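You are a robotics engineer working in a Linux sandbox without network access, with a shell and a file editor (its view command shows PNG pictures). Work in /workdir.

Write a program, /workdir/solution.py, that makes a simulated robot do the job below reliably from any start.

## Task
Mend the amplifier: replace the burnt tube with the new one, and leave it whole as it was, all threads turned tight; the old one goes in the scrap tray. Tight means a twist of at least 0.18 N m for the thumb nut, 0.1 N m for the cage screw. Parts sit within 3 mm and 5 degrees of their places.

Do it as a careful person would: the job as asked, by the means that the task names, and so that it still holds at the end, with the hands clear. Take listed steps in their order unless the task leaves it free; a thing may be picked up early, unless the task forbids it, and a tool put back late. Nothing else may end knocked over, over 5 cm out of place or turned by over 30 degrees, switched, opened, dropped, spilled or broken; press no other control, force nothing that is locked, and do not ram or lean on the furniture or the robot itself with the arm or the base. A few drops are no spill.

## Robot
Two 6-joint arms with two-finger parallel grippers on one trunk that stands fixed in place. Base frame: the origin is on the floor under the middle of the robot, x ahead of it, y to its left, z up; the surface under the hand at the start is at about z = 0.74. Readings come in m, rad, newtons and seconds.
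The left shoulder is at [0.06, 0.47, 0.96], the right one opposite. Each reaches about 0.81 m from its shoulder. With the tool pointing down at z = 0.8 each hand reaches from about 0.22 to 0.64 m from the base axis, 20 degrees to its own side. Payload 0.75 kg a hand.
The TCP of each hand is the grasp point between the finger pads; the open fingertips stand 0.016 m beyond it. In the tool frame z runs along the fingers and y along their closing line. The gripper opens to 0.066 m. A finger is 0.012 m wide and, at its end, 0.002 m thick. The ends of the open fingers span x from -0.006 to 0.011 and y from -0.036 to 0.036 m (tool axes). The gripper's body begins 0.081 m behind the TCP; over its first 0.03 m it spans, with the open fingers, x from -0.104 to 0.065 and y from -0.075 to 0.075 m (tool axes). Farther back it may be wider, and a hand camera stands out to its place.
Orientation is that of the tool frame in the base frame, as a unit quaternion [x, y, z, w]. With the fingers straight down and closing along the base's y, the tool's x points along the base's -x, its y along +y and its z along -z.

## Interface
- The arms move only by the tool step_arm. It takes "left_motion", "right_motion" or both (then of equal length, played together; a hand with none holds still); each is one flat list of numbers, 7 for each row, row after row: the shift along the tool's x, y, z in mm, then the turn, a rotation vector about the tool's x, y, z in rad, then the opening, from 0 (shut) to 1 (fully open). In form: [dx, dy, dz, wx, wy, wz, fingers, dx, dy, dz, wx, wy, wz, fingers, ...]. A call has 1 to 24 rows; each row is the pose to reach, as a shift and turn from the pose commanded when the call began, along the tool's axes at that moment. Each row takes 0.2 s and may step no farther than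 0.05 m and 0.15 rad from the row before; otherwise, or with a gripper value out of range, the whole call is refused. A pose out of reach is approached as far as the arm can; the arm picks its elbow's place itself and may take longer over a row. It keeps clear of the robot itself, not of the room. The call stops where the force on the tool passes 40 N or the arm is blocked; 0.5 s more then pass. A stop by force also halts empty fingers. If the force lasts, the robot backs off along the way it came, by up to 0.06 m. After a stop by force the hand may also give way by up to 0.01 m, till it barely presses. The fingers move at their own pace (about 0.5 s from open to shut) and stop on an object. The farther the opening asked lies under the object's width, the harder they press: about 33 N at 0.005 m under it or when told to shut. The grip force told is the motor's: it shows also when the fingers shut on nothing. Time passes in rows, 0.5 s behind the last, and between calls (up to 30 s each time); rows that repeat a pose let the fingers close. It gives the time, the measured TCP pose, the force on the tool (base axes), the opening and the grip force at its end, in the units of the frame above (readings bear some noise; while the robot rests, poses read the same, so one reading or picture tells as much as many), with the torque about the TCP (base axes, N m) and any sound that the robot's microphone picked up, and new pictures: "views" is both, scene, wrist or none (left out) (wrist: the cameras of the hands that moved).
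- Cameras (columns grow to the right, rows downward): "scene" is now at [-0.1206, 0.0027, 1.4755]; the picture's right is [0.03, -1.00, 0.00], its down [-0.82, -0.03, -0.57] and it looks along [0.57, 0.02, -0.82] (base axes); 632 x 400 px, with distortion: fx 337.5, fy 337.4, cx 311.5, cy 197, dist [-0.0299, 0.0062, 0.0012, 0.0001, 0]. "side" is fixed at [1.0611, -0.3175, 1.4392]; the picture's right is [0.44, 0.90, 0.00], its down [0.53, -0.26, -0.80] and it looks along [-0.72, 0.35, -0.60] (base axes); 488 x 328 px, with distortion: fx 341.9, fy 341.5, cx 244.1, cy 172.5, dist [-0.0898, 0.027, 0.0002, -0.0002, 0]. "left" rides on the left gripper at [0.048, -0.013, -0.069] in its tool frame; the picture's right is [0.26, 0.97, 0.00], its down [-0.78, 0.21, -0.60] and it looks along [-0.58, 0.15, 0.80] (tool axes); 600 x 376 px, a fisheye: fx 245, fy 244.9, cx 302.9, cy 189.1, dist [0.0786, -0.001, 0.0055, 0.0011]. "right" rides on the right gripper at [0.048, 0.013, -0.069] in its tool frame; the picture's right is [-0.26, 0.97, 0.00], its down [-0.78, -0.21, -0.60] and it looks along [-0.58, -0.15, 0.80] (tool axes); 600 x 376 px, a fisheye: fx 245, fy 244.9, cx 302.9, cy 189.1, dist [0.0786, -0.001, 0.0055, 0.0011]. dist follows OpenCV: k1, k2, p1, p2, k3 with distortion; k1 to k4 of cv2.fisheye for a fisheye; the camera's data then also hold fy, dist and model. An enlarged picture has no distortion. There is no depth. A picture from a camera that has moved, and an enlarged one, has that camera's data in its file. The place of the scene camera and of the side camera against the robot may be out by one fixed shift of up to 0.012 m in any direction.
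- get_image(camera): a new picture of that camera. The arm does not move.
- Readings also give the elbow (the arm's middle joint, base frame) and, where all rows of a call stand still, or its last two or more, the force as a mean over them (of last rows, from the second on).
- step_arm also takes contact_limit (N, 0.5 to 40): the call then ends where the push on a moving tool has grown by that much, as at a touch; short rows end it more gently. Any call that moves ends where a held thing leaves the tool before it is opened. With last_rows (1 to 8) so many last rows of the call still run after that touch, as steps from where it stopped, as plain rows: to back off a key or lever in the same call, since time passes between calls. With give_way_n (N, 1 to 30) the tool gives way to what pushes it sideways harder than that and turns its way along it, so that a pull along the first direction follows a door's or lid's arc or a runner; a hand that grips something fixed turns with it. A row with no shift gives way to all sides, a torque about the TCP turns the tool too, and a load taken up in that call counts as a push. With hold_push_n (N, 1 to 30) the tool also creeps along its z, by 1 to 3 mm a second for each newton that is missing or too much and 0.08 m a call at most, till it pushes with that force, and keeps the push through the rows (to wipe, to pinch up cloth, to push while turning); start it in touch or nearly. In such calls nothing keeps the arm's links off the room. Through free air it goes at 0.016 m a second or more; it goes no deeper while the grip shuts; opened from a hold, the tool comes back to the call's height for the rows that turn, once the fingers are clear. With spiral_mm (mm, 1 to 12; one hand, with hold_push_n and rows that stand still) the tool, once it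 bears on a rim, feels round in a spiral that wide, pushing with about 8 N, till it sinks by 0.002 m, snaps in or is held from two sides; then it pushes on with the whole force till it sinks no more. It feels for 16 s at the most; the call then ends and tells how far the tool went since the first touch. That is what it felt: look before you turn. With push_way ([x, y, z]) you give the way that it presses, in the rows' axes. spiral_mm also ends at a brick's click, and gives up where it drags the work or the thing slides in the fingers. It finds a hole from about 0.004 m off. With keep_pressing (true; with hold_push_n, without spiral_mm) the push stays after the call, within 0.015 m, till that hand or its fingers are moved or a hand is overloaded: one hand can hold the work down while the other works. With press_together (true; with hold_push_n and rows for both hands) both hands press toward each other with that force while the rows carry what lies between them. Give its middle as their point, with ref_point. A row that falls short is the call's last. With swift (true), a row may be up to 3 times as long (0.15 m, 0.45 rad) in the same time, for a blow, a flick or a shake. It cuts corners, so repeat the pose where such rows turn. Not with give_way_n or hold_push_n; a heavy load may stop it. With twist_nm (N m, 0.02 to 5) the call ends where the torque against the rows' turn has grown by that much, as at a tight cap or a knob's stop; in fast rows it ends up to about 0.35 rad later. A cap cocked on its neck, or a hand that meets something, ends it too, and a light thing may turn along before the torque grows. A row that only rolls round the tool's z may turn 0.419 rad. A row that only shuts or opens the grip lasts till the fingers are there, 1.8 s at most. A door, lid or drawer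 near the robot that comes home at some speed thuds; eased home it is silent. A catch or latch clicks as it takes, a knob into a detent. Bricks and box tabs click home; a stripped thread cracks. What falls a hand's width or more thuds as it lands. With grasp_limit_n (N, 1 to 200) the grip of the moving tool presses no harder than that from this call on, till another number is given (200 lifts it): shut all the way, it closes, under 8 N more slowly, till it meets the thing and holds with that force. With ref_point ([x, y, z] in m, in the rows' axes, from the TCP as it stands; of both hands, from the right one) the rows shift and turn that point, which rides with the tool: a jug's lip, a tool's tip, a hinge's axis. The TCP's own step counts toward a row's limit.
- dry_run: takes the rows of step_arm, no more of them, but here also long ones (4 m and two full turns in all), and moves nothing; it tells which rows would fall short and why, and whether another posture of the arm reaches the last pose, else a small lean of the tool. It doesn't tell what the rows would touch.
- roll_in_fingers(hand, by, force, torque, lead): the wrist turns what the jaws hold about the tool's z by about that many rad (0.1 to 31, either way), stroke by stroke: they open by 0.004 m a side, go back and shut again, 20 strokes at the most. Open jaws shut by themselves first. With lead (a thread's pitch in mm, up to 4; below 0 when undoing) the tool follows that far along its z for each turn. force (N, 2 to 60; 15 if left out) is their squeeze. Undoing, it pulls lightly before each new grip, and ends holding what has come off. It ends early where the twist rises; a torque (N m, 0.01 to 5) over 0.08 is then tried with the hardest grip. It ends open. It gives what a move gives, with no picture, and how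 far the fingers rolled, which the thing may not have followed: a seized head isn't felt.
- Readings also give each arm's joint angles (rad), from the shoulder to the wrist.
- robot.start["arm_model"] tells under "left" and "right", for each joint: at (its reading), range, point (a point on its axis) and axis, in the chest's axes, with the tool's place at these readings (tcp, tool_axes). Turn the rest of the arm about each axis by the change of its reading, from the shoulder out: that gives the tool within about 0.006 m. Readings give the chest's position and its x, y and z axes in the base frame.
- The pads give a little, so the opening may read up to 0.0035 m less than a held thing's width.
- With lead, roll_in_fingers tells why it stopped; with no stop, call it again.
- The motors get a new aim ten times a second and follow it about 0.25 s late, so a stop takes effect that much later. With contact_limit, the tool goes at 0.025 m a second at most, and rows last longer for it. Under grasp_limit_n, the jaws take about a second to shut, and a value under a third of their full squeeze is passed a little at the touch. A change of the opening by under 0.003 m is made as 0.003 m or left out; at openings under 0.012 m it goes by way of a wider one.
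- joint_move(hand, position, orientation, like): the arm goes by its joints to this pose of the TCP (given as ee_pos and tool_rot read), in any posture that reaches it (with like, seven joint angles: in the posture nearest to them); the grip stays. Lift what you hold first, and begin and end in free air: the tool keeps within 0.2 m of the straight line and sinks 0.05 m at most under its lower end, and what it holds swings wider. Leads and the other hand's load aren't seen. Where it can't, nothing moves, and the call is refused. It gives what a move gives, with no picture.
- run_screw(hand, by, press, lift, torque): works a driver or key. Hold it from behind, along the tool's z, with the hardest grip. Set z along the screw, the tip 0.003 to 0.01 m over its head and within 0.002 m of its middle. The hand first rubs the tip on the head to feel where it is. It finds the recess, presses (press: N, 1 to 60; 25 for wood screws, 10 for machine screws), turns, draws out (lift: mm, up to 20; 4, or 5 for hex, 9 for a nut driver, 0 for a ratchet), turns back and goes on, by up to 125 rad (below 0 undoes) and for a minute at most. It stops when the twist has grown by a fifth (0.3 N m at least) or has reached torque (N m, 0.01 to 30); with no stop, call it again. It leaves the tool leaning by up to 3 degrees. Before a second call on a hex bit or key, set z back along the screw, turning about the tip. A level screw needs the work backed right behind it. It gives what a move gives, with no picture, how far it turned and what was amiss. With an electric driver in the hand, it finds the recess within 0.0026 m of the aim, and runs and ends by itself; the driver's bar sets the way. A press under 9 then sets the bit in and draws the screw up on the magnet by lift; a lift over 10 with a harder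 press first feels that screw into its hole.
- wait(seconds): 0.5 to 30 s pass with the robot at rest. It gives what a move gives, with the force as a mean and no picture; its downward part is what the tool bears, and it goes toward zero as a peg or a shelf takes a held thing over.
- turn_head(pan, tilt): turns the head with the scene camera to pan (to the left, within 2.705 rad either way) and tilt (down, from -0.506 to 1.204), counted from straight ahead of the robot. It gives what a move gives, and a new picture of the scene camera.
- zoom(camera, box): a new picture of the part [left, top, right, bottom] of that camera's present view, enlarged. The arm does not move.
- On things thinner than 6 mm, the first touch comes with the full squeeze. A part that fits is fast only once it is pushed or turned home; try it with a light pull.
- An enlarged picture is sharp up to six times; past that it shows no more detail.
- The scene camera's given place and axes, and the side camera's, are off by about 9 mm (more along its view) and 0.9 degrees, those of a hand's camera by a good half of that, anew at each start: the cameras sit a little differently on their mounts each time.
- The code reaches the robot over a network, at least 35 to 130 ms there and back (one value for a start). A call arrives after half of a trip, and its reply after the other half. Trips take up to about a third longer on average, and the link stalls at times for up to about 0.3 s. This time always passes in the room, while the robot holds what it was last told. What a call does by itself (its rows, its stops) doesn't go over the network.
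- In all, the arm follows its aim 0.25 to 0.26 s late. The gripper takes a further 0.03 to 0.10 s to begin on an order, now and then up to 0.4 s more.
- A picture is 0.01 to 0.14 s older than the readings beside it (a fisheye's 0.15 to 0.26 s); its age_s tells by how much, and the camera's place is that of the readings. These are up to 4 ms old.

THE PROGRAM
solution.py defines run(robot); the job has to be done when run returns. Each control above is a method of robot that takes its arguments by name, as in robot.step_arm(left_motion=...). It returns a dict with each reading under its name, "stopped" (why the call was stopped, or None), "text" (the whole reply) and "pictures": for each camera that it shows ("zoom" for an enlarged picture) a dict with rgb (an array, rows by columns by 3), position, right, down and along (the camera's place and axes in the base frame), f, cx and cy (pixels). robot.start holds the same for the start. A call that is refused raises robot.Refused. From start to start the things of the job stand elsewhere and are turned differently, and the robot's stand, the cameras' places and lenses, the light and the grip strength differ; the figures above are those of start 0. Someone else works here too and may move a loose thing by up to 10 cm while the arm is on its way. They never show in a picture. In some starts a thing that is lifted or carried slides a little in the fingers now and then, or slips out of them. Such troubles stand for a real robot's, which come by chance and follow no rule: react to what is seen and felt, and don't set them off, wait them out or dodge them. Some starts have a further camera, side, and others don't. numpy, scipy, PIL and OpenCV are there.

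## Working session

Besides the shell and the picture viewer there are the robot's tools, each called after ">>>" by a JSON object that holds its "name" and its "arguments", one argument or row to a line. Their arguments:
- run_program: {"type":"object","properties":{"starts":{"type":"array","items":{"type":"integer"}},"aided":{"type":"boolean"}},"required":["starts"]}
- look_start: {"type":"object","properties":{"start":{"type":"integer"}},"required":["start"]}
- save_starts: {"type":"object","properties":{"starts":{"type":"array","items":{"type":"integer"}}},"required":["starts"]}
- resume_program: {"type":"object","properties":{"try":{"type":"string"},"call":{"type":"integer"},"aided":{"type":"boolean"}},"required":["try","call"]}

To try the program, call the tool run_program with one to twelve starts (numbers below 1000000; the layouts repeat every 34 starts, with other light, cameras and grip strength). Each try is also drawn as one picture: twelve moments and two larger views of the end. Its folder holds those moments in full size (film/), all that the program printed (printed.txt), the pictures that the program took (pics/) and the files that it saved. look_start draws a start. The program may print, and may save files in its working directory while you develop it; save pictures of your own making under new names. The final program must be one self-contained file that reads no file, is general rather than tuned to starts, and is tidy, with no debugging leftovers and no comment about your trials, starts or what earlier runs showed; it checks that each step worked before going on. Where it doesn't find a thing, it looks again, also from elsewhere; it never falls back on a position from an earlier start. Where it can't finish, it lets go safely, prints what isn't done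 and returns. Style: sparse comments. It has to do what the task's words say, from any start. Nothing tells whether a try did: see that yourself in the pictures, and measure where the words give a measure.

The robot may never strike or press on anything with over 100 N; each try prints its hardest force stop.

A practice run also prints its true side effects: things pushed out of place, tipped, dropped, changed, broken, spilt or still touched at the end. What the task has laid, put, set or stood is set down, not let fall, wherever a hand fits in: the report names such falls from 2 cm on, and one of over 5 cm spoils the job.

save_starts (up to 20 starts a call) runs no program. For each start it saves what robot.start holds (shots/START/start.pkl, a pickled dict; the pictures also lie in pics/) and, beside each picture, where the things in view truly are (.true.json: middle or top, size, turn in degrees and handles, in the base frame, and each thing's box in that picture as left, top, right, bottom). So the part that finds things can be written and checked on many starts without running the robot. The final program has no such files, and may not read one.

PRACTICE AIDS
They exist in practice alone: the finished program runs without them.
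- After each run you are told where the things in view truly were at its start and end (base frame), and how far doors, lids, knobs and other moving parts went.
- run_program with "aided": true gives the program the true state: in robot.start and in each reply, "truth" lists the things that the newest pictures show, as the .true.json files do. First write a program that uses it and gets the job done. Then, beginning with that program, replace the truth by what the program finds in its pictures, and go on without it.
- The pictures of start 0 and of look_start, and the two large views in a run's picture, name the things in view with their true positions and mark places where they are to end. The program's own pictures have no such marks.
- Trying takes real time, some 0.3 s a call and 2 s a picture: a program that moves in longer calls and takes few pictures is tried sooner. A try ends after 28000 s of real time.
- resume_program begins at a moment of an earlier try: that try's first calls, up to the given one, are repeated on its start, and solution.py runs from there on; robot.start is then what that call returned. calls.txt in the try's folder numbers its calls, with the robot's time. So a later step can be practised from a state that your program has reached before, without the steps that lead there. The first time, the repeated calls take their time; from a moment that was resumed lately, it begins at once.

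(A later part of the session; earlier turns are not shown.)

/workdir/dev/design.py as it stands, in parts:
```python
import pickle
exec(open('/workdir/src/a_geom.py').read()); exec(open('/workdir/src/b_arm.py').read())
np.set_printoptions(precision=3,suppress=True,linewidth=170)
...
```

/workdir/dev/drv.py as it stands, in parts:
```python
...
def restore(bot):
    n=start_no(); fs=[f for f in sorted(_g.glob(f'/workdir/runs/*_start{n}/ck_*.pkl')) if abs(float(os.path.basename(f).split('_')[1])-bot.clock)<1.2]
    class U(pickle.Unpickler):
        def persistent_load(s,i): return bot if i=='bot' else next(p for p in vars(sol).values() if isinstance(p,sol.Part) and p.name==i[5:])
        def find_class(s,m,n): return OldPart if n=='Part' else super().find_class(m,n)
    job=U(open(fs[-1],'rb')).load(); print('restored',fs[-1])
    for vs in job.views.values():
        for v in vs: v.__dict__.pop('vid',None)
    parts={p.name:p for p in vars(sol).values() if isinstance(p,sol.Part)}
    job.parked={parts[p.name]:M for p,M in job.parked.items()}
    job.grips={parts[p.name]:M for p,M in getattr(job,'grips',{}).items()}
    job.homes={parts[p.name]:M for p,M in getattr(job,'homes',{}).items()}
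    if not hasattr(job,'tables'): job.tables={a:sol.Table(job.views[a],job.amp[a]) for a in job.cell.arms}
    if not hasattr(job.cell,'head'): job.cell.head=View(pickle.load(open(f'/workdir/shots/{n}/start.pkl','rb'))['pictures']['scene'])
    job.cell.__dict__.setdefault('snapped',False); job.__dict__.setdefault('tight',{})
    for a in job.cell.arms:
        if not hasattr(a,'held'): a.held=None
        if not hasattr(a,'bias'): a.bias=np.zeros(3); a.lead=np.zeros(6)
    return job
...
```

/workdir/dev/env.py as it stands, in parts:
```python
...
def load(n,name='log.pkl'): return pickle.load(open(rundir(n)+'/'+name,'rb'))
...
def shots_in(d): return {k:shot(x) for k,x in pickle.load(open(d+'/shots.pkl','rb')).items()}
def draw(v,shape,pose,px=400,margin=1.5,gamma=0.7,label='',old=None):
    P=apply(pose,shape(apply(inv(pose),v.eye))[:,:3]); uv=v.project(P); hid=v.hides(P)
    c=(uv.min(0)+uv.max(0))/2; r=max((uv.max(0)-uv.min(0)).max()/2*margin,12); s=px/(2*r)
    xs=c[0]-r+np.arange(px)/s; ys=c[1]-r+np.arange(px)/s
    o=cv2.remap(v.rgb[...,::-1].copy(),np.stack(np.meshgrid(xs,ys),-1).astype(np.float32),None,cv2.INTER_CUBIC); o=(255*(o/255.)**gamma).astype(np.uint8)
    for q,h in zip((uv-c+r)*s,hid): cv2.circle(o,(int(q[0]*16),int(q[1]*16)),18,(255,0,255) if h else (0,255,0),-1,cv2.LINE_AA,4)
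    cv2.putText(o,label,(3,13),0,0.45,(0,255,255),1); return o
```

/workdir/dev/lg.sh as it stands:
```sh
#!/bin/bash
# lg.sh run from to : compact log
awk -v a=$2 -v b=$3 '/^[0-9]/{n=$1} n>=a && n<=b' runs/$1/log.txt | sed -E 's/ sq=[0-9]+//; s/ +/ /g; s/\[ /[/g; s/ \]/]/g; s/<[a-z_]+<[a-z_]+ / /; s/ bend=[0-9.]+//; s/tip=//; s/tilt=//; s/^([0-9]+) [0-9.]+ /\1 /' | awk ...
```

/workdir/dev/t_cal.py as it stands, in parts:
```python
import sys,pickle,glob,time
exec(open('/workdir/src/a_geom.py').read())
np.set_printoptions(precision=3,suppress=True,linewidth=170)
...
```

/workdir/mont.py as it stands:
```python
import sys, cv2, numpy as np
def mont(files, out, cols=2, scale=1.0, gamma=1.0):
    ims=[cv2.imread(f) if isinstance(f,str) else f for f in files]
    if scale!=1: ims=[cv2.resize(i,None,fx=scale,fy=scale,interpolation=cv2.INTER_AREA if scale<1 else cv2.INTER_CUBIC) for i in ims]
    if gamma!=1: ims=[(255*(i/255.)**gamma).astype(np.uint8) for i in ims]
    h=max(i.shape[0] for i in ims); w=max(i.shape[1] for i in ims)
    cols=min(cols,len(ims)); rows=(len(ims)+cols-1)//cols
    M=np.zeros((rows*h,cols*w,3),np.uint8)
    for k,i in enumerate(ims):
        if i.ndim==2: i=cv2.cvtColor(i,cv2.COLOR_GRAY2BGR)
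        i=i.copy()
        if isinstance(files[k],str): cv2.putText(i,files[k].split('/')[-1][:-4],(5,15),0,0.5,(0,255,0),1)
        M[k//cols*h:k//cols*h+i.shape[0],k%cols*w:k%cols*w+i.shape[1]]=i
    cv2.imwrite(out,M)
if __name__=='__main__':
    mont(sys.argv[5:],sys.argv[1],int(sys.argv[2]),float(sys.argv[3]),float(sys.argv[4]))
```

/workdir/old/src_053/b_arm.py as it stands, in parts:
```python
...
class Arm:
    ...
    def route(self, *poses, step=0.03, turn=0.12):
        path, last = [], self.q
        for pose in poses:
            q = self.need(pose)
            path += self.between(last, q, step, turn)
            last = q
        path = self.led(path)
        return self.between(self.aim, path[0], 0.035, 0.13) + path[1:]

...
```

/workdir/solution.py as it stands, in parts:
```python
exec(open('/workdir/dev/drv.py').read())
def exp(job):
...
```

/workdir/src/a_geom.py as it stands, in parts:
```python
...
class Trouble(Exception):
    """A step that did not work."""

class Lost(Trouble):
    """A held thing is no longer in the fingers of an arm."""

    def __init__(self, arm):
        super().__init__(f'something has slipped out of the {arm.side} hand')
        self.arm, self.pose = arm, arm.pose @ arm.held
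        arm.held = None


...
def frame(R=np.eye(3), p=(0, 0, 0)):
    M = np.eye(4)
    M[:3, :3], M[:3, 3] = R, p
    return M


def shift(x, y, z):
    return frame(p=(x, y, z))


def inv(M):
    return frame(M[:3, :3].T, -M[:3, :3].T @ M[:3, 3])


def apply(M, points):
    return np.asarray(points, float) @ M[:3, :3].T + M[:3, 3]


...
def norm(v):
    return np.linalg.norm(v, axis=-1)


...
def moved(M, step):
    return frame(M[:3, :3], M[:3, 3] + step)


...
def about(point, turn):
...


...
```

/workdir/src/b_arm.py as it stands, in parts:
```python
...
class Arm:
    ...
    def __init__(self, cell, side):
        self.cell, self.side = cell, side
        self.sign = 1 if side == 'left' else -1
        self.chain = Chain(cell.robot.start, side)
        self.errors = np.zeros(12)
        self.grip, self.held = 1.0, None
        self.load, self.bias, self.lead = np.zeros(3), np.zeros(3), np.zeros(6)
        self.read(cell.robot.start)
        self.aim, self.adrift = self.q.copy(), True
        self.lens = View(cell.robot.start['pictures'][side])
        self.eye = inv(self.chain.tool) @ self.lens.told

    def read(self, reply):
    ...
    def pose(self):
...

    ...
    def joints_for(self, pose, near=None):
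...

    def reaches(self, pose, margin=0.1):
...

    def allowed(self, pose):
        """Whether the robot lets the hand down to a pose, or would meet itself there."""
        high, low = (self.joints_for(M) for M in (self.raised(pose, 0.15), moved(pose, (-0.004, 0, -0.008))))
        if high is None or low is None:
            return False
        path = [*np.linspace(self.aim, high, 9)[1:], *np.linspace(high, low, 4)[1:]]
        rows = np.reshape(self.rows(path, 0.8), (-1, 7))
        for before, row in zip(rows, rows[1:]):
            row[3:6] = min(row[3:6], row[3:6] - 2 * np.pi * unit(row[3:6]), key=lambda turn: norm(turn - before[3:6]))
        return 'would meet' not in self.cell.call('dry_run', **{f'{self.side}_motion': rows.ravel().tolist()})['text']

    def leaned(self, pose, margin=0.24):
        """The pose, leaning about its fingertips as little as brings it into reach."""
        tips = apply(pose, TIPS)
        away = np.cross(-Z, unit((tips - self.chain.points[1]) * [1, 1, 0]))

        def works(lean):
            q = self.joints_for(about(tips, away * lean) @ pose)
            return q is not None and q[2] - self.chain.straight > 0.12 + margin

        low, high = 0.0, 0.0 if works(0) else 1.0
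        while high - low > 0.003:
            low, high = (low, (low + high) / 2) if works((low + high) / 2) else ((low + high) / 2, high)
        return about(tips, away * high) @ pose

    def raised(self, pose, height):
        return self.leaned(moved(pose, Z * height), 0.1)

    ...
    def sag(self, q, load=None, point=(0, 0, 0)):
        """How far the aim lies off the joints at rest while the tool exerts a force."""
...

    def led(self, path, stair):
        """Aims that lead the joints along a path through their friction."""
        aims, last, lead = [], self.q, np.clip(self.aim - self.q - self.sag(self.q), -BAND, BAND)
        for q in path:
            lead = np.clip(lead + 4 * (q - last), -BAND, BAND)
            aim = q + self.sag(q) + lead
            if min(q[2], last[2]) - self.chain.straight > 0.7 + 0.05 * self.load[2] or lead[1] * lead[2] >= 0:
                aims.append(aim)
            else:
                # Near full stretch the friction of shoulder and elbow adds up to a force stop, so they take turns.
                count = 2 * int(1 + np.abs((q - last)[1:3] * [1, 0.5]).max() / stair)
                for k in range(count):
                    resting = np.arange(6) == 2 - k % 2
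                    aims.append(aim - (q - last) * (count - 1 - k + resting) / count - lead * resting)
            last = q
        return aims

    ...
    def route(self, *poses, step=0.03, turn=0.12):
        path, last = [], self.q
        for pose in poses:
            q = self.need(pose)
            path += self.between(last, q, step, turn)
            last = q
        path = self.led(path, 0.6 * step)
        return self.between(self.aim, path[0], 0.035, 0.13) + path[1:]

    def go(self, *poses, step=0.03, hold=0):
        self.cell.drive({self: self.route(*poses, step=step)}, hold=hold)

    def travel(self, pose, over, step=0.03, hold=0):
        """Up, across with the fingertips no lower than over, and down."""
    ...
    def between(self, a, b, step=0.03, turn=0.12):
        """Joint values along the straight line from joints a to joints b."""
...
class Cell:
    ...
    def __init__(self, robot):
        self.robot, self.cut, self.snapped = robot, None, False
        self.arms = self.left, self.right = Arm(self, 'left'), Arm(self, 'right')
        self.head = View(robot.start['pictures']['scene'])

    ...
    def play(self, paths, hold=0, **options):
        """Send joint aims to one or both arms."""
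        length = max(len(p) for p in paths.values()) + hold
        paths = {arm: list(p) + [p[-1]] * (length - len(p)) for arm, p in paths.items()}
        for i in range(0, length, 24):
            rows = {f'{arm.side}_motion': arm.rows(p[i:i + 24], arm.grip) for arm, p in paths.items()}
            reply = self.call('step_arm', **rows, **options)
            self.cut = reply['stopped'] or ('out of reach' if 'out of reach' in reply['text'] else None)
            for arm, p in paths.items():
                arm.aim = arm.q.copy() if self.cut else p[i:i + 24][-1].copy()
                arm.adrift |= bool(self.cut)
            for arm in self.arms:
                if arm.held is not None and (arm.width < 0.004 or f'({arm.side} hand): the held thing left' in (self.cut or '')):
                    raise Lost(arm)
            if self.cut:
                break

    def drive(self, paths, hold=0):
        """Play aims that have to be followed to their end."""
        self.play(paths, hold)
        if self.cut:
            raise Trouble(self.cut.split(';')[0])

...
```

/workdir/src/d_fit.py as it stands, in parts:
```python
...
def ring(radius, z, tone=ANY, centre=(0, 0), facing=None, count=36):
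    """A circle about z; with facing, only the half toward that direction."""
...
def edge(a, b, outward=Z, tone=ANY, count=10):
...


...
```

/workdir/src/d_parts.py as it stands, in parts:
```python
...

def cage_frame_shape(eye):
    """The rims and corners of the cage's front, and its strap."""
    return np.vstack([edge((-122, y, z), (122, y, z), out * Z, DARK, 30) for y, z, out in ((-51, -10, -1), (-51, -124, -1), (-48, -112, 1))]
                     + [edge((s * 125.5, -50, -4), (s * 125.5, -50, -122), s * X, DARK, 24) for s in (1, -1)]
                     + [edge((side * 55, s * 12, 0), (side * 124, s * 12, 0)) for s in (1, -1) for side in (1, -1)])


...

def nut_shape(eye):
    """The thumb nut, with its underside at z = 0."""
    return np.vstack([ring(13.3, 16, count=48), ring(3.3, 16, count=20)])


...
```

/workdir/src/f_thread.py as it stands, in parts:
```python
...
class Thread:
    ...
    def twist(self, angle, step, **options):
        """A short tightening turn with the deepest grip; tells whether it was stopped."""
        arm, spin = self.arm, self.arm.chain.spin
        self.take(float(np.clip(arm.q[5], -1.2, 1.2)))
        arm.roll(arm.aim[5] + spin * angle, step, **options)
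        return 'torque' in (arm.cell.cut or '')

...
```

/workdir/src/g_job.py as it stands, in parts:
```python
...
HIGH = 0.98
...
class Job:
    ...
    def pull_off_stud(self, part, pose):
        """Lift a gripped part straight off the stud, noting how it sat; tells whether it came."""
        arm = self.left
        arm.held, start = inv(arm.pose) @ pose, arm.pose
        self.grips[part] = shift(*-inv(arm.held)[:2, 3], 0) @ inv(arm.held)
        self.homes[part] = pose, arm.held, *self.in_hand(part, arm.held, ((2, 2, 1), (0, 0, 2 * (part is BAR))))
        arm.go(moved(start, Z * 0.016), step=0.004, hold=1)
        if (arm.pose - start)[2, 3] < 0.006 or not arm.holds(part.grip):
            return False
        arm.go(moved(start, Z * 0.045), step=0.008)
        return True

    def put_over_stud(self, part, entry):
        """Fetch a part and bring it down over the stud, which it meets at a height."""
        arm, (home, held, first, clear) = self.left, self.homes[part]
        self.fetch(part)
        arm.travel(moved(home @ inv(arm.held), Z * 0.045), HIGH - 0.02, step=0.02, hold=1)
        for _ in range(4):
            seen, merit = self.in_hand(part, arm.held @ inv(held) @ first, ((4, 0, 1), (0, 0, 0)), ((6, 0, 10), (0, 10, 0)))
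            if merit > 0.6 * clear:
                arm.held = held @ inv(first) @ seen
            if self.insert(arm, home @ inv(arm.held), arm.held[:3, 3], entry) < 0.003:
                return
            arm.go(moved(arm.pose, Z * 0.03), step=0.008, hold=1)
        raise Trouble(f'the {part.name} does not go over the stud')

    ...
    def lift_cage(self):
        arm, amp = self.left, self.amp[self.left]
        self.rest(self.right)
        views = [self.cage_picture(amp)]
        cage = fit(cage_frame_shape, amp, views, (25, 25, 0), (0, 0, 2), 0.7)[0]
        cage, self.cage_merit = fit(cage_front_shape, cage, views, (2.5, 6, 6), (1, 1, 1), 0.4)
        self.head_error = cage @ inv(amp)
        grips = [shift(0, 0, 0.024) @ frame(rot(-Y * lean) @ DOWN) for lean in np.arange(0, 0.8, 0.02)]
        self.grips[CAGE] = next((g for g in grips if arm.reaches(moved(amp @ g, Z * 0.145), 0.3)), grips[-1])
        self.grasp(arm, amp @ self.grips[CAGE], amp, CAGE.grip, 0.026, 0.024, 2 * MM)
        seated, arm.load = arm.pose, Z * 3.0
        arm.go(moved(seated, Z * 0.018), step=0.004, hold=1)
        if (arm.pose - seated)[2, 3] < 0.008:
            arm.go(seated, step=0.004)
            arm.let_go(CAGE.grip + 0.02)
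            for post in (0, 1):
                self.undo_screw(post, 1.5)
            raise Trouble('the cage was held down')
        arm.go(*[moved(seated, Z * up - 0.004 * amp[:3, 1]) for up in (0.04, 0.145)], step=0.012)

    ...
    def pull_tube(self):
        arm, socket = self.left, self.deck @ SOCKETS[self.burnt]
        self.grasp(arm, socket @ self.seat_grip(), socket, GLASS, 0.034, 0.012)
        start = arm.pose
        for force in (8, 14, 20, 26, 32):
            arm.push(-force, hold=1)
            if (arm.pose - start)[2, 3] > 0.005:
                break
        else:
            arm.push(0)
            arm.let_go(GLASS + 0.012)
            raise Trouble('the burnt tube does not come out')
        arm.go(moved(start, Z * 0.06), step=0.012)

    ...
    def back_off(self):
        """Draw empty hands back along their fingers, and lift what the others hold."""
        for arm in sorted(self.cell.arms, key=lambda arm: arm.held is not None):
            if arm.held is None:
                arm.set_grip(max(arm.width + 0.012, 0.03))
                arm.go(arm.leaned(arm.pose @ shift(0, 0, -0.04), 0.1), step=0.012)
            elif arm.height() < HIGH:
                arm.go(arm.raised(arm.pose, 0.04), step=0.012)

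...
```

>>> {"name": "resume_program", "arguments": {
  "try": "054_start103",
  "call": 151,
  "aided": true
}}

```text
start 103: the program ran to its end; ended at 358 s after 14 calls; force stops 1, the hardest at 40 N; side effects: pa cage is still touched; picture: runs/057_start103/film.png
truly, at the start (base frame, m): tube retainer bar middle [0.359, -0.016, 0.879], turned -90.0 degrees; tube cage middle [0.359, -0.04, 0.873], turned -90.0 degrees; rectifier tube middle [0.359, -0.106, 0.838], turned -90.0 degrees; tube middle [0.359, -0.052, 0.842], turned -90.0 degrees; tube middle [0.321, -0.388, 0.755], turned -48.0 degrees; thumb nut middle [0.359, -0.016, 0.893], turned -90.0 degrees; cage screw middle [0.359, 0.068, 0.916], turned -90.0 degrees; cage screw middle [0.359, -0.148, 0.916], turned -90.0 degrees; burnt tube middle [0.359, 0.02, 0.842], turned -90.0 degrees; scrap top [0.442, -0.354, 0.744], turned -88.0 degrees; tube power amplifier middle [0.395, -0.04, 0.829], turned -90.0 degrees; cross screwdriver middle [0.432, -0.232, 0.755], turned 10.0 degrees; scrap tray middle [0.442, -0.354, 0.756], turned -88.0 degrees; leaflet middle [0.673, 0.041, 0.873], turned -99.0 degrees
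truly, at the end (base frame, m): tube retainer bar middle [0.359, -0.016, 0.879], turned -90.0 degrees; tube cage middle [0.356, -0.035, 1.011], turned -91.0 degrees; rectifier tube middle [0.359, -0.106, 0.838], turned -90.0 degrees; tube middle [0.359, -0.052, 0.842], turned -90.0 degrees; tube middle [0.321, -0.388, 0.755], turned -48.0 degrees; thumb nut middle [0.359, -0.016, 0.893], turned -90.0 degrees; cage screw middle [0.358, 0.073, 1.053], turned 50.0 degrees; cage screw middle [0.355, -0.144, 1.056], turned 51.0 degrees; burnt tube middle [0.359, 0.02, 0.842], turned -90.0 degrees; scrap top [0.442, -0.354, 0.744], turned -88.0 degrees; tube power amplifier middle [0.395, -0.04, 0.829], turned -90.0 degrees; scrap tray middle [0.442, -0.354, 0.756], turned -88.0 degrees; cross screwdriver middle [0.432, -0.232, 0.755], turned 10.0 degrees; leaflet middle [0.673, 0.041, 0.873], turned -99.0 degrees
restored /workdir/runs/054_start103/ck_322.1_u1.pkl
lift ok t=356 b=0.49 F=30 [-4.  0.  4.]
FAILED Trouble('stopped in row 9 (left hand): the force on the tool passed its limit at 40 N (the readings are from after the stop)') t=358 n=14 ['exp:9', 'go:281', 'drive:363']
```

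```bash
cd /workdir; python - <<'EOF'
def sub(f,a,b,n=1):
    s=open(f).read(); assert s.count(a)>=1,(f,a); open(f,'w').write(s.replace(a,b,n))
f='src/b_arm.py'
sub(f,"def led(self, path, stair):","def led(self, path):")
sub(f,"""            if min(q[2], last[2]) - self.chain.straight > 0.7 + 0.05 * self.load[2] or lead[1] * lead[2] >= 0:
                aims.append(aim)
            else:
                # Near full stretch the friction of shoulder and elbow adds up to a force stop, so they take turns.
                count = 2 * int(1 + np.abs((q - last)[1:3] * [1, 0.5]).max() / stair)
                for k in range(count):
                    resting = np.arange(6) == 2 - k % 2
                    aims.append(aim - (q - last) * (count - 1 - k + resting) / count - lead * resting)
""","""            if (self.wary or self.load.any()) and min(q[2], last[2]) - self.chain.straight < 0.8 and lead[1] * lead[2] < 0:
                # Near full stretch the friction of shoulder and elbow adds up to a force stop, so they take turns.
                count = 2 * int(1 + np.abs((q - last)[1:3] / [0.007, 0.012]).max())
                for k in range(count):
                    resting = np.arange(6) == 2 - k % 2
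                    aims.append(aim - (q - last) * (count - 1 - k + resting) / count - 1.3 * lead * resting)
            else:
                aims.append(aim)
""")
sub(f,"path = self.led(path, 0.6 * step)","path = self.led(path)")
sub(f,"self.grip, self.held = 1.0, None","self.grip, self.held, self.wary = 1.0, None, False")
sub(f,"""                arm.adrift |= bool(self.cut)
""","""                arm.adrift |= bool(self.cut)
                arm.wary |= 'passed its limit' in (self.cut or '')
""")
sub('dev/drv.py',"        if not hasattr(a,'held'): a.held=None","        if not hasattr(a,'held'): a.held=None\n        a.__dict__.setdefault('wary',False)")
EOF
```

```text
(no output)
```

>>> {"name": "resume_program", "arguments": {
  "try": "054_start103",
  "call": 151,
  "aided": true
}}

```text
start 103: the program ran to its end; ended at 355 s after 12 calls; force stops 1, the hardest at 40 N; side effects: pa cage is still touched; pa screw1 does not stay where it was left; pa cage does not stay where it was left; picture: runs/058_start103/film.png
truly, at the start (base frame, m): tube retainer bar middle [0.359, -0.016, 0.879], turned -90.0 degrees; tube cage middle [0.359, -0.04, 0.873], turned -90.0 degrees; rectifier tube middle [0.359, -0.106, 0.838], turned -90.0 degrees; tube middle [0.359, -0.052, 0.842], turned -90.0 degrees; tube middle [0.321, -0.388, 0.755], turned -48.0 degrees; thumb nut middle [0.359, -0.016, 0.893], turned -90.0 degrees; cage screw middle [0.359, 0.068, 0.916], turned -90.0 degrees; cage screw middle [0.359, -0.148, 0.916], turned -90.0 degrees; burnt tube middle [0.359, 0.02, 0.842], turned -90.0 degrees; scrap top [0.442, -0.354, 0.744], turned -88.0 degrees; tube power amplifier middle [0.395, -0.04, 0.829], turned -90.0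 degrees; cross screwdriver middle [0.432, -0.232, 0.755], turned 10.0 degrees; scrap tray middle [0.442, -0.354, 0.756], turned -88.0 degrees; leaflet middle [0.673, 0.041, 0.873], turned -99.0 degrees
truly, at the end (base frame, m): tube retainer bar middle [0.359, -0.016, 0.879], turned -90.0 degrees; tube cage middle [0.352, -0.038, 1.021], turned -90.0 degrees; rectifier tube middle [0.359, -0.106, 0.838], turned -90.0 degrees; tube middle [0.359, -0.052, 0.842], turned -90.0 degrees; tube middle [0.321, -0.388, 0.755], turned -48.0 degrees; thumb nut middle [0.359, -0.016, 0.893], turned -90.0 degrees; cage screw middle [0.352, 0.07, 1.063], turned 48.0 degrees; cage screw middle [0.351, -0.146, 1.065], turned 48.0 degrees; burnt tube middle [0.359, 0.02, 0.842], turned -90.0 degrees; scrap top [0.442, -0.354, 0.744], turned -88.0 degrees; tube power amplifier middle [0.395, -0.04, 0.829], turned -90.0 degrees; scrap tray middle [0.442, -0.354, 0.756], turned -88.0 degrees; cross screwdriver middle [0.432, -0.232, 0.755], turned 10.0 degrees; leaflet middle [0.673, 0.041, 0.873], turned -99.0 degrees
restored /workdir/runs/054_start103/ck_322.1_u1.pkl
FAILED Trouble('stopped in row 12 (left hand): the force on the tool passed its limit at 40 N (the readings are from after the stop)') t=355 n=12 ['exp:4', 'lift_cage:326', 'go:281', 'drive:364']
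```

```bash
cd /workdir; python - <<'EOF'
def sub(f,a,b,n=1):
    s=open(f).read(); assert s.count(a)>=1,(f,a); open(f,'w').write(s.replace(a,b,n))
f='src/b_arm.py'
s=open(f).read(); i=s.index("            aim = q + self.sag(q) + lead\n"); j=s.index("            last = q\n        return aims")
open(f,'w').write(s[:i]+"            aims.append(q + self.sag(q) + lead)\n"+s[j:])
sub(f,"self.grip, self.held, self.wary = 1.0, None, False","self.grip, self.held = 1.0, None")
sub(f,"""                arm.wary |= 'passed its limit' in (self.cut or '')
""","")
sub(f,"""        self.cell.drive({self: self.route(*poses, step=step)}, hold=hold)
""","""        path = self.route(*poses, step=step)
        for _ in range(3):
            try:
                return self.cell.drive({self: path}, hold=hold)
            except Blocked:
                # Near full stretch the joints' friction alone can read as a blow.
                if self.q[2] - self.chain.straight > 0.75:
                    raise
                rest = path[int(np.argmin(norm(np.array(path) - self.q))):]
                path = self.between(self.aim, rest[0]) + rest[1:]
        raise Blocked(self.cell.cut)
""")
sub(f,"raise Trouble(self.cut.split(';')[0])","raise Blocked(self.cut)")
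sub(f,"self.cut = reply['stopped'] or ('out of reach' if 'out of reach' in reply['text'] else None)","self.cut = (reply['stopped'] or 'out of reach' * ('out of reach' in reply['text'])).split(';')[0]")
sub(f,"in (self.cut or '')):","in self.cut):")
sub(f,"self.robot, self.cut, self.snapped = robot, None, False","self.robot, self.cut, self.snapped = robot, '', False")
sub('src/f_thread.py',"(arm.cell.cut or '')","arm.cell.cut")
sub('src/a_geom.py','''class Lost(''','''class Blocked(Trouble):
    """A move that was stopped."""


class Lost(''')
f='src/g_job.py'
sub(f,"np.arange(0, 0.8, 0.02)]","np.arange(0, 0.85, 0.02)]")
sub(f,"if arm.reaches(moved(amp @ g, Z * 0.145), 0.3))","if arm.bend(moved(amp @ g, Z * 0.145)) > 0.75)")
sub(f,"arm.go(moved(start, Z * 0.045), step=0.008)","arm.go(arm.raised(start, 0.045), step=0.008)")
sub(f,"arm.travel(moved(home @ inv(arm.held), Z * 0.045), HIGH","arm.travel(arm.raised(home @ inv(arm.held), 0.045), HIGH")
sub(f,"arm.go(moved(arm.pose, Z * 0.03), step=0.008, hold=1)\n        raise","arm.go(arm.raised(arm.pose, 0.03), step=0.008, hold=1)\n        raise")
sub(f,"arm.go(moved(start, Z * 0.06), step=0.012)","arm.go(arm.raised(start, 0.06), step=0.012)")
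f='src/b_arm.py'
sub(f,'''    def allowed(self''','''    def bend(self, pose):
        """How far the elbow is from straight at a pose."""
        q = self.joints_for(pose)
        return 0.0 if q is None else q[2] - self.chain.straight

    def allowed(self''')
sub(f,"def leaned(self, pose, margin=0.24):","def leaned(self, pose, bend=0.36):")
sub(f,'''
        def works(lean):
            q = self.joints_for(about(tips, away * lean) @ pose)
            return q is not None and q[2] - self.chain.straight > 0.12 + margin

''','''        works = lambda lean: self.bend(about(tips, away * lean) @ pose) > bend
''')
sub(f,"return self.leaned(moved(pose, Z * height), 0.1)","return self.leaned(moved(pose, Z * height), 0.22)")
sub('src/g_job.py',"arm.leaned(arm.pose @ shift(0, 0, -0.04), 0.1)","arm.leaned(arm.pose @ shift(0, 0, -0.04), 0.22)")
EOF
grep -n "leaned(.*, 0\.[0-9]*)" src/*.py | cut -c1-140; L=$(grep -n "===== cageon" runs/054_start106/log.txt | cut -d: -f1); n=$(sed -n "$((L+1))p" runs/054_start106/log.txt | cut -d' ' -f1); bash dev/lg.sh 054_start106 $((n+12)) $((n+52)) | cut -c1-150 | grep -v "zoom\|cage_frame"
```

```text
src/b_arm.py:147:        return self.leaned(moved(pose, Z * height), 0.22)
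src/g_job.py:742:                arm.go(arm.leaned(arm.pose @ shift(0, 0, -0.04), 0.22), step=0.012)

520 l go n=11 [384.2 541.4 1069.] [-0. -0.2] q6=-0.977 w=13.6 F=[-6.4 -2.3 -14.2] 
521 l go n=24 [345.5 148.3 1072.1] [0. -0.1] q6=0.083 w=13.6 F=[-13.1 15.3 -16.5] 
# fit124 cage_front_shape v=1 at [339.7 159.7 1063.] moved [1.9 -1.8 1.] [0.4 -0.2 1.5] merit 0.54
523 l go n=13 [348. 147.7 961.2] [1.6 -2.4] q6=0.051 w=13.6 F=[2. -3.7 2.4] 
# fit126 cage_front_shape v=1 at [336.1 164.2 952.] moved [-3.3 3.1 -0.4] [-0.5 -0.4 -0.6] merit 0.42
525 l place n=6 [356.6 143.7 946.2] [2.6 -3.] q6=0.048 w=13.6 F=[1.7 -2.9 4.2]  miss [-0.2 0.8 -3.4] bias [-0.1 0.4 -3.1]
526 l place n=6 [356.8 143.3 942.6] [2.6 -3.3] q6=0.050 w=13.6 F=[0.4 -1.9 5.6]  miss [-0.3 1.3 0.2] bias [-0.2 1.3 -3.]
527 l place n=7 [357.4 143.9 942.8] [2.7 -3.] q6=0.051 w=13.6 F=[0.1 -3.5 3.]  miss [-0.9 0.7 -0.1] bias [-0.7 1.7 -3.]
528 l place n=7 [357.5 145.7 942.5] [2.8 -3.3] q6=0.045 w=13.6 F=[1.7 -3.3 3.5]  miss [-1.1 -1.1 0.3] bias [-1.3 1. -2.9]
529 l place n=7 [356.9 145.4 942.1] [2.7 -3.2] q6=0.049 w=13.6 F=[1.8 -3.7 3.1]  miss [-0.4 -0.8 0.7] bias [-1.5 0.6 -2.6]
530 l place n=7 [356.4 144.5 941.8] [2.6 -3.5] q6=0.049 w=13.6 F=[1.8 -3.2 2.6]  miss [0.1 0.2 1.] bias [-1.5 0.7 -2.]
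# fit128 cage_front_shape v=1 at [344.5 160.9 932.7] moved [-2.3 2.2 0.7] [-0.3 -0.3 -0.6] merit 0.47
532 l place n=7 [355.4 145.1 941.8] [6.5 -7.1] q6=0.063 w=13.6 F=[2.7 -3.5 4.3]  miss [0.8 -0.1 1.6] bias [-1.1 0.6 -0.7]
# fit130 cage_front_shape v=1 at [343.4 161.6 931.3] moved [-1.8 1.7 0.1] [-0.4 -0.3 -0.4] merit 0.48
534 l place n=7 [356. 144.6 944.4] [8.3 -8.5] q6=0.078 w=13.6 F=[1.6 -2.7 3.1]  miss [0.6 0.1 -0.1] bias [-0.8 0.7 -0.8]
# fit132 cage_front_shape v=1 at [342.9 162. 933.] moved [-1. 1. -0.3] [-0.6 -0.2 -0.] merit 0.51
536 l place n=7 [356.8 143.9 946.8] [9.7 -9.4] q6=0.085 w=13.6 F=[0.9 -2. 4.2]  miss [0.7 -0.1 -1.8] bias [-0.5 0.6 -2.3]
# fit134 cage_front_shape v=1 at [343.6 161.5 936.] moved [-1.9 1.8 0.3] [-0.5 -0.5 -0.2] merit 0.50
538 l lower n=9 [357.9 143.4 931.1] [11.7 -11.7] q6=0.087 w=13.6 F=[-2.9 0.8 18.6] 
# TROUBLE the cage does not go down on its pins
539 r set_grip n=1 [299.3 -382.4 1050.3] [1.2 0.2] q6=-0.170 w=66.0 F=[0.8 0.5 0.7] 
540 r go n=4 [298. -382.7 1088.] [1.1 0.2] q6=-0.170 w=66.0 F=[-10. -3.1 -10.1] 
541 l go n=5 [357.4 142.2 967.5] [11.5 -11.6] q6=0.082 w=13.6 F=[-1.1 -0.7 -14.8] 
542 l go n=6 [357.2 141.9 1068.2] [11.4 -11.5] q6=0.072 w=13.6 F=[-3. 2.6 -14.8] 
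543 l go n=4 [353.7 141.1 1071.6] [11.5 -10.9] q6=0.096 w=13.6 F=[-10.2 11.6 -13.6] 
# fit136 cage_front_shape v=1 at [345.8 154.5 1058.3] moved [0.6 -0.5 0.7] [0. -0.3 0.8] merit 0.55
545 l go n=13 [350.6 146.9 965.5] [13.1 -13.2] q6=0.088 w=13.6 F=[0.7 -1.8 3.] 
# fit138 cage_front_shape v=1 at [344.3 157.9 954.6] moved [-1.3 1.2 -0.7] [-1.5 -1. -0.2] merit 0.51
547 l place n=6 [351.6 149.9 945.8] [13.9 -13.7] q6=0.084 w=13.6 F=[0.9 -2.1 3.7]  miss [-0.7 0.3 -1.5] bias [-0.3 0.1 -1.1]
# fit140 cage_front_shape v=1 at [345. 161.1 934.4] moved [-0.7 0.7 -0.2] [-0.6 -0.5 0.1] merit 0.55
549 l lower n=9 [353. 150. 927.2] [14.1 -13.5] q6=0.099 w=13.6 F=[0.6 0.1 12.6] 
550 l set_grip n=1 [353.4 148.7 926.5] [14.2 -13.8] q6=0.093 w=33.7 F=[3.3 -2.6 7.1] 
551 l go n=4 [351.7 149.2 963.9] [14.7 -14.4] q6=0.089 w=33.7 F=[-0.8 1.8 -10.1] 
552 wait 
# snap cageon [('tube cage', [0.354, 0.155, 0.873], -45.0, 0), ('cage screw', [0.276, 0.231, 0.922], 83.0, 0), ('cage screw', [0.427, 0.08, 0.923], 75
# ===== d0
554 r go n=2 [301.9 -380.6 1044.1] [-0.1 -0.2] q6=-0.163 w=66.0 F=[0.8 -0.6 6.9] 
555 l set_grip n=1 [352.7 148.4 965.9] [15. -14.6] q6=0.091 w=39.6 F=[5. -4.8 -3.] 
556 l go n=21 [271.8 228.6 950.] [-0.1 0.1] q6=2.102 w=39.6 F=[1.1 -1. 6.2] 
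558 l roll n=7 [271.3 228.7 947.5] [-0.5 0.3] q6=0.004 w=39.6 F=[-2.4 2.6 -0.5] 
560 l roll n=7 [271.3 227.8 946.] [-0.5 0.5] q6=-2.095 w=39.6 F=[0.7 -1.5 3.8] 
```

```bash
cd /workdir; grep -E "fit1(2[3-9]|3[0-9]) |cage_front_shape" runs/054_start106/log.txt | cut -c1-130 | head -20; rm -f v/a.png; python - <<'EOF'
exec(open('/workdir/dev/env.py').read())
d='runs/054_start106'; S=shots_in(d); F=pickle.load(open(d+'/fits.pkl','rb'))
ims=[draw(S[F[i]['views'][0]],cage_frame_shape,F[i]['pose'],520,1.15,0.5,str(i)) for i in (15,126,128,132,134,140)]
cv2.imwrite('v/a.png',np.vstack([np.hstack(ims[:3]),np.hstack(ims[3:])]))
EOF
```

```text
# fit15 cage_front_shape v=1 at [344.7 160.9 915.3] moved [ 2.7 -0.6 -3.2] [-0.4  0.   1.1] merit 0.59
# fit123 cage_frame_shape v=1 at [ 337.8  161.5 1062. ] moved [-3.6  3.4 -0. ] [ 1.7  1.8 -0. ] merit 0.45
# fit124 cage_front_shape v=1 at [ 339.7  159.7 1063. ] moved [ 1.9 -1.8  1. ] [ 0.4 -0.2  1.5] merit 0.54
# fit125 cage_frame_shape v=1 at [339.4 161.1 952.4] moved [-2.9  2.8  0.4] [ 1.3  1.3 -0. ] merit 0.42
# fit126 cage_front_shape v=1 at [336.1 164.2 952. ] moved [-3.3  3.1 -0.4] [-0.5 -0.4 -0.6] merit 0.42
# fit127 cage_frame_shape v=1 at [346.7 158.8 932. ] moved [ 2.1 -2.  -0.3] [ 4.   4.2 -0.1] merit 0.49
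# fit128 cage_front_shape v=1 at [344.5 160.9 932.7] moved [-2.3  2.2  0.7] [-0.3 -0.3 -0.6] merit 0.47
# fit129 cage_frame_shape v=1 at [345.1 159.9 931.3] moved [ 1.2 -1.2 -0.4] [ 2.   2.1 -0. ] merit 0.47
# fit130 cage_front_shape v=1 at [343.4 161.6 931.3] moved [-1.8  1.7  0.1] [-0.4 -0.3 -0.4] merit 0.48
# fit131 cage_frame_shape v=1 at [344.  161.  933.2] moved [-0.2  0.2 -0.2] [ 1.6  1.7 -0. ] merit 0.48
# fit132 cage_front_shape v=1 at [342.9 162.  933. ] moved [-1.   1.  -0.3] [-0.6 -0.2 -0. ] merit 0.51
# fit133 cage_frame_shape v=1 at [345.4 159.8 935.7] moved [ 1.5 -1.4  0.5] [ 2.4  2.5 -0. ] merit 0.50
# fit134 cage_front_shape v=1 at [343.6 161.5 936. ] moved [-1.9  1.8  0.3] [-0.5 -0.5 -0.2] merit 0.50
# fit135 cage_frame_shape v=1 at [ 345.3  155.  1057.6] moved [ 4.5 -4.3 -2.6] [ 2.1  2.2 -0. ] merit 0.49
# fit136 cage_front_shape v=1 at [ 345.8  154.5 1058.3] moved [ 0.6 -0.5  0.7] [ 0.  -0.3  0.8] merit 0.55
# fit137 cage_frame_shape v=1 at [345.5 156.7 955.3] moved [ 2.6 -2.4  3.4] [ 1.9  2.  -0. ] merit 0.47
# fit138 cage_front_shape v=1 at [344.3 157.9 954.6] moved [-1.3  1.2 -0.7] [-1.5 -1.  -0.2] merit 0.51
# fit139 cage_frame_shape v=1 at [345.7 160.4 934.6] moved [ 0.4 -0.4 -0.2] [ 0.2  0.2 -0. ] merit 0.50
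# fit140 cage_front_shape v=1 at [345.  161.1 934.4] moved [-0.7  0.7 -0.2] [-0.6 -0.5  0.1] merit 0.55
```

View /workdir/v/a.png

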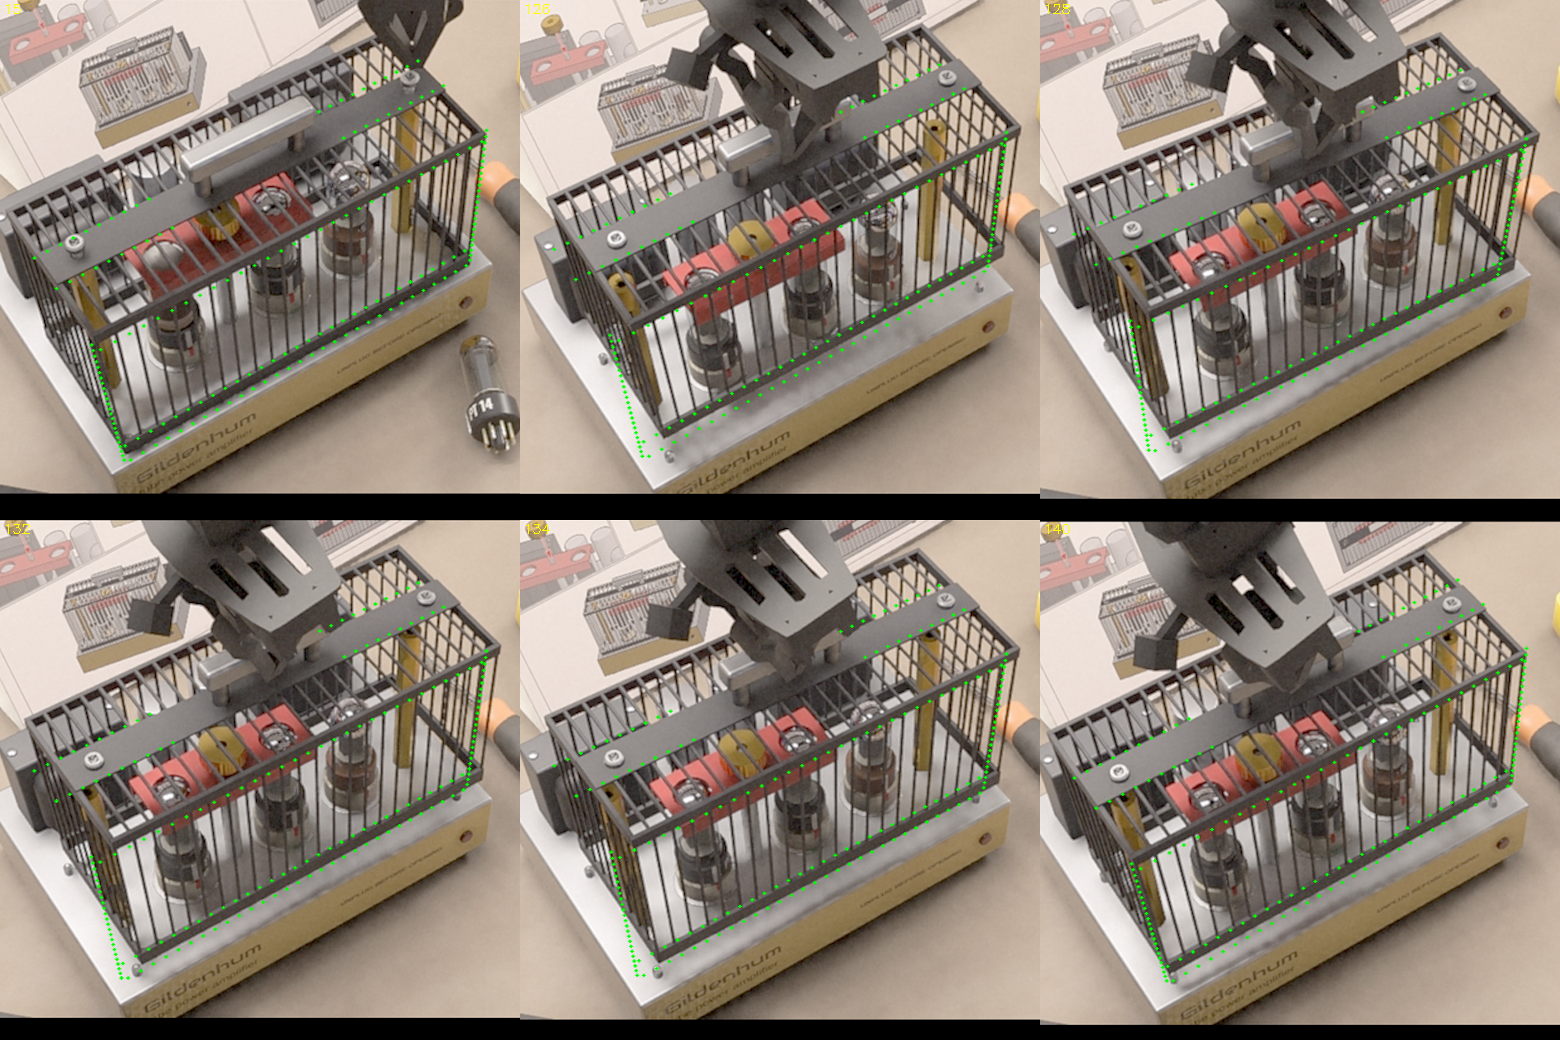

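```bash
cd /workdir; python - <<'EOF'
def sub(f,a,b,n=1):
    s=open(f).read(); assert s.count(a)>=1,(f,a); open(f,'w').write(s.replace(a,b,n))
f='src/d_parts.py'
s=open(f).read(); i=s.index("def cage_frame_shape"); j=s.index("def nut_shape")
open(f,'w').write(s[:i]+'''def cage_rims():
    return np.vstack([edge((-122, y, z), (122, y, z), out * Z, DARK, 30) for y, z, out in ((-51, -10, -1), (-51, -124, -1), (-48, -112, 1))]
                     + [edge((side * 55, s * 12, 0), (side * 124, s * 12, 0)) for s in (1, -1) for side in (1, -1)])


def cage_frame_shape(eye, rise=0):
    """What does not repeat along the cage: the rims of its front, its strap and the screw heads."""
    heads = [np.vstack([ring(5.3, 2.8 + rise, LIGHT, (side * 108, 0), -eye, 60), ring(5.5, 0.5 + rise, LIGHT, (side * 108, 0), eye, 60)]) for side in (1, -1)]
    return np.vstack([cage_rims(), *heads])


def cage_front_shape(eye):
    corners = [edge((s * 125.5, -50, -4), (s * 125.5, -50, -122), s * X, DARK, 24) for s in (1, -1)]
    bars = [edge((x + s, -49.5, -16), (x + s, -49.5, -104), s * X, DARK, 7) for x in np.arange(-9, 10) * 11.3 for s in (1, -1)]
    return np.vstack([cage_rims(), *corners, *bars])


'''+s[j:])
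sub('src/g_job.py',"cage = fit(cage_frame_shape, amp, views,","cage = fit(partial(cage_frame_shape, rise=TURNS), amp, views,")
EOF
cat > dev/cg.py <<'EOF'
exec(open('/workdir/dev/env.py').read())
rng=np.random.default_rng(1); ims=[]
for d in sys.argv[1:]:
    S=shots_in(d); F=pickle.load(open(d+'/fits.pkl','rb'))
    for i,f in enumerate(F):
        if f['name']=='cage_front_shape':
            g=F[i-1]; v=S[g['views'][0]]; first=g['shifts'][0]>20; out=[]
            for k in range(5):
                if first: M=g['guess']@shift(*rng.uniform(-4,4,2)*MM,0); M,q=fit(partial(cage_frame_shape,rise=6),M,[v],(25,25,0),(0,0,2),0.7); N,r=fit(cage_front_shape,M,[v],(2.5,6,6),(1,1,1),0.4)
                else: M=f['pose']@frame(rot(Y*rng.uniform(-.04,.04)),(rng.uniform(-5,5)*MM+(0.006 if '106' in d and i<135 else 0),0,rng.uniform(-3,3)*MM)); M,q=fit(cage_frame_shape,M,[v],(14,0,10),(0,6,0),0.7); N,r=fit(cage_front_shape,M,[v],(2,0,2),(.6,1,1),0.4)
                out.append([apply(inv(f['pose']),M[:3,3])[0]*1000,apply(inv(f['pose']),N[:3,3])[0]*1000,q,r])
            out=np.array(out); print(d[5:],i,'REF' if first else '',out[:,0].round(1),out[:,1].round(1),out[:,2].mean().round(2),out[:,3].mean().round(2),'was',round(f['merit'],2))
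            ims.append(draw(v,partial(cage_frame_shape,rise=6*first),M,400,1.15,0.5,f'{d[-3:]} {i}'))
pickle.dump(ims,open('/tmp/ims.pkl','wb'))
EOF
python dev/cg.py runs/054_start1{03,06,11,13,17,23} runs/053_start68
```

```text
054_start103 15 REF [-0.2 -0.1 11.4 -0.1 10.9] [-0.   0.1 11.   0.1 11. ] 0.43 0.67 was 0.71
054_start106 15 REF [14.   3.6  3.6  3.5  3.6] [13.5  2.7  2.8  3.   2.9] 0.4 0.6 was 0.59
054_start106 124  [4.4 4.5 4.3 4.5 4.6] [0.9 1.  1.  1.  0.9] 0.49 0.52 was 0.54
054_start106 126  [-2.2 13.2 13.2 13.  -1.9] [-1.  10.3 10.2 10.3 -1.4] 0.4 0.48 was 0.42
054_start106 128  [11.2 11.2 11.1 11.1 11.1] [9.8 9.4 9.5 9.7 9.5] 0.53 0.53 was 0.47
054_start106 130  [11.5 11.4 11.5 11.4 11.5] [9.5 9.6 9.5 9.5 9.5] 0.55 0.53 was 0.48
054_start106 132  [12.4 12.3 12.4 12.3 12.5] [10.6 10.5 10.6 10.6 10.6] 0.55 0.54 was 0.51
054_start106 134  [11.7 11.6 11.8 11.8 11.8] [10.1 10.3 10.2 10.3 10.3] 0.56 0.53 was 0.5
054_start106 136  [3.7 3.9 3.8 3.8 3.9] [0.2 0.3 0.2 0.2 0.3] 0.44 0.55 was 0.55
054_start106 138  [2.5 2.4 2.3 2.4 2.4] [-0.  -0.1 -0.2 -0.1 -0.2] 0.5 0.52 was 0.51
054_start106 140  [2.9 2.9 2.9 3.  2.9] [0.6 0.6 0.5 0.6 0.6] 0.53 0.52 was 0.55
054_start111 15 REF [-0.1 -0.2 -0.1  0.4 -0.3] [-0.1 -0.2 -0.1 -0.2 -0.2] 0.43 0.7 was 0.7
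054_start111 93  [0.1 0.1 0.1 0.  0.1] [ 0.   0.  -0.   0.1 -0. ] 0.46 0.66 was 0.65
054_start111 95  [0.3 0.4 0.2 0.2 0.2] [0.1 0.1 0.1 0.1 0.2] 0.53 0.67 was 0.67
054_start111 97  [ 0.2  0.2 -0.  -0.   0.1] [-0.   0.  -0.  -0.  -0.1] 0.5 0.63 was 0.63
054_start113 15 REF [ 2.2  2.2  2.1  1.3 -2.8] [0.1 0.1 0.  0.  0. ] 0.47 0.69 was 0.69
054_start117 15 REF [-0.6 -0.8 -0.5 -1.  -0.9] [ 0.1 -0.1 -0.  -0.  -0.1] 0.46 0.64 was 0.64
054_start123 15 REF [-11.5  -1.4  -1.3  -0.6  -1.3] [-11.3  -0.3  -0.1  -0.2  -0.2] 0.47 0.73 was 0.74
053_start68 17  [-0.3 -0.3 -0.4 -0.4 -0.5] [0.4 0.3 0.3 0.2 0.4] 0.58 0.68 was 0.67
053_start68 19  [-0.6 -0.7 -0.6 -0.7 -0.7] [ 0.  0.  0. -0. -0.] 0.58 0.7 was 0.7
053_start68 21  [-0.6 -0.6 -0.5 -0.7 -0.6] [ 0.   0.  -0.1 -0.   0. ] 0.61 0.69 was 0.69
```

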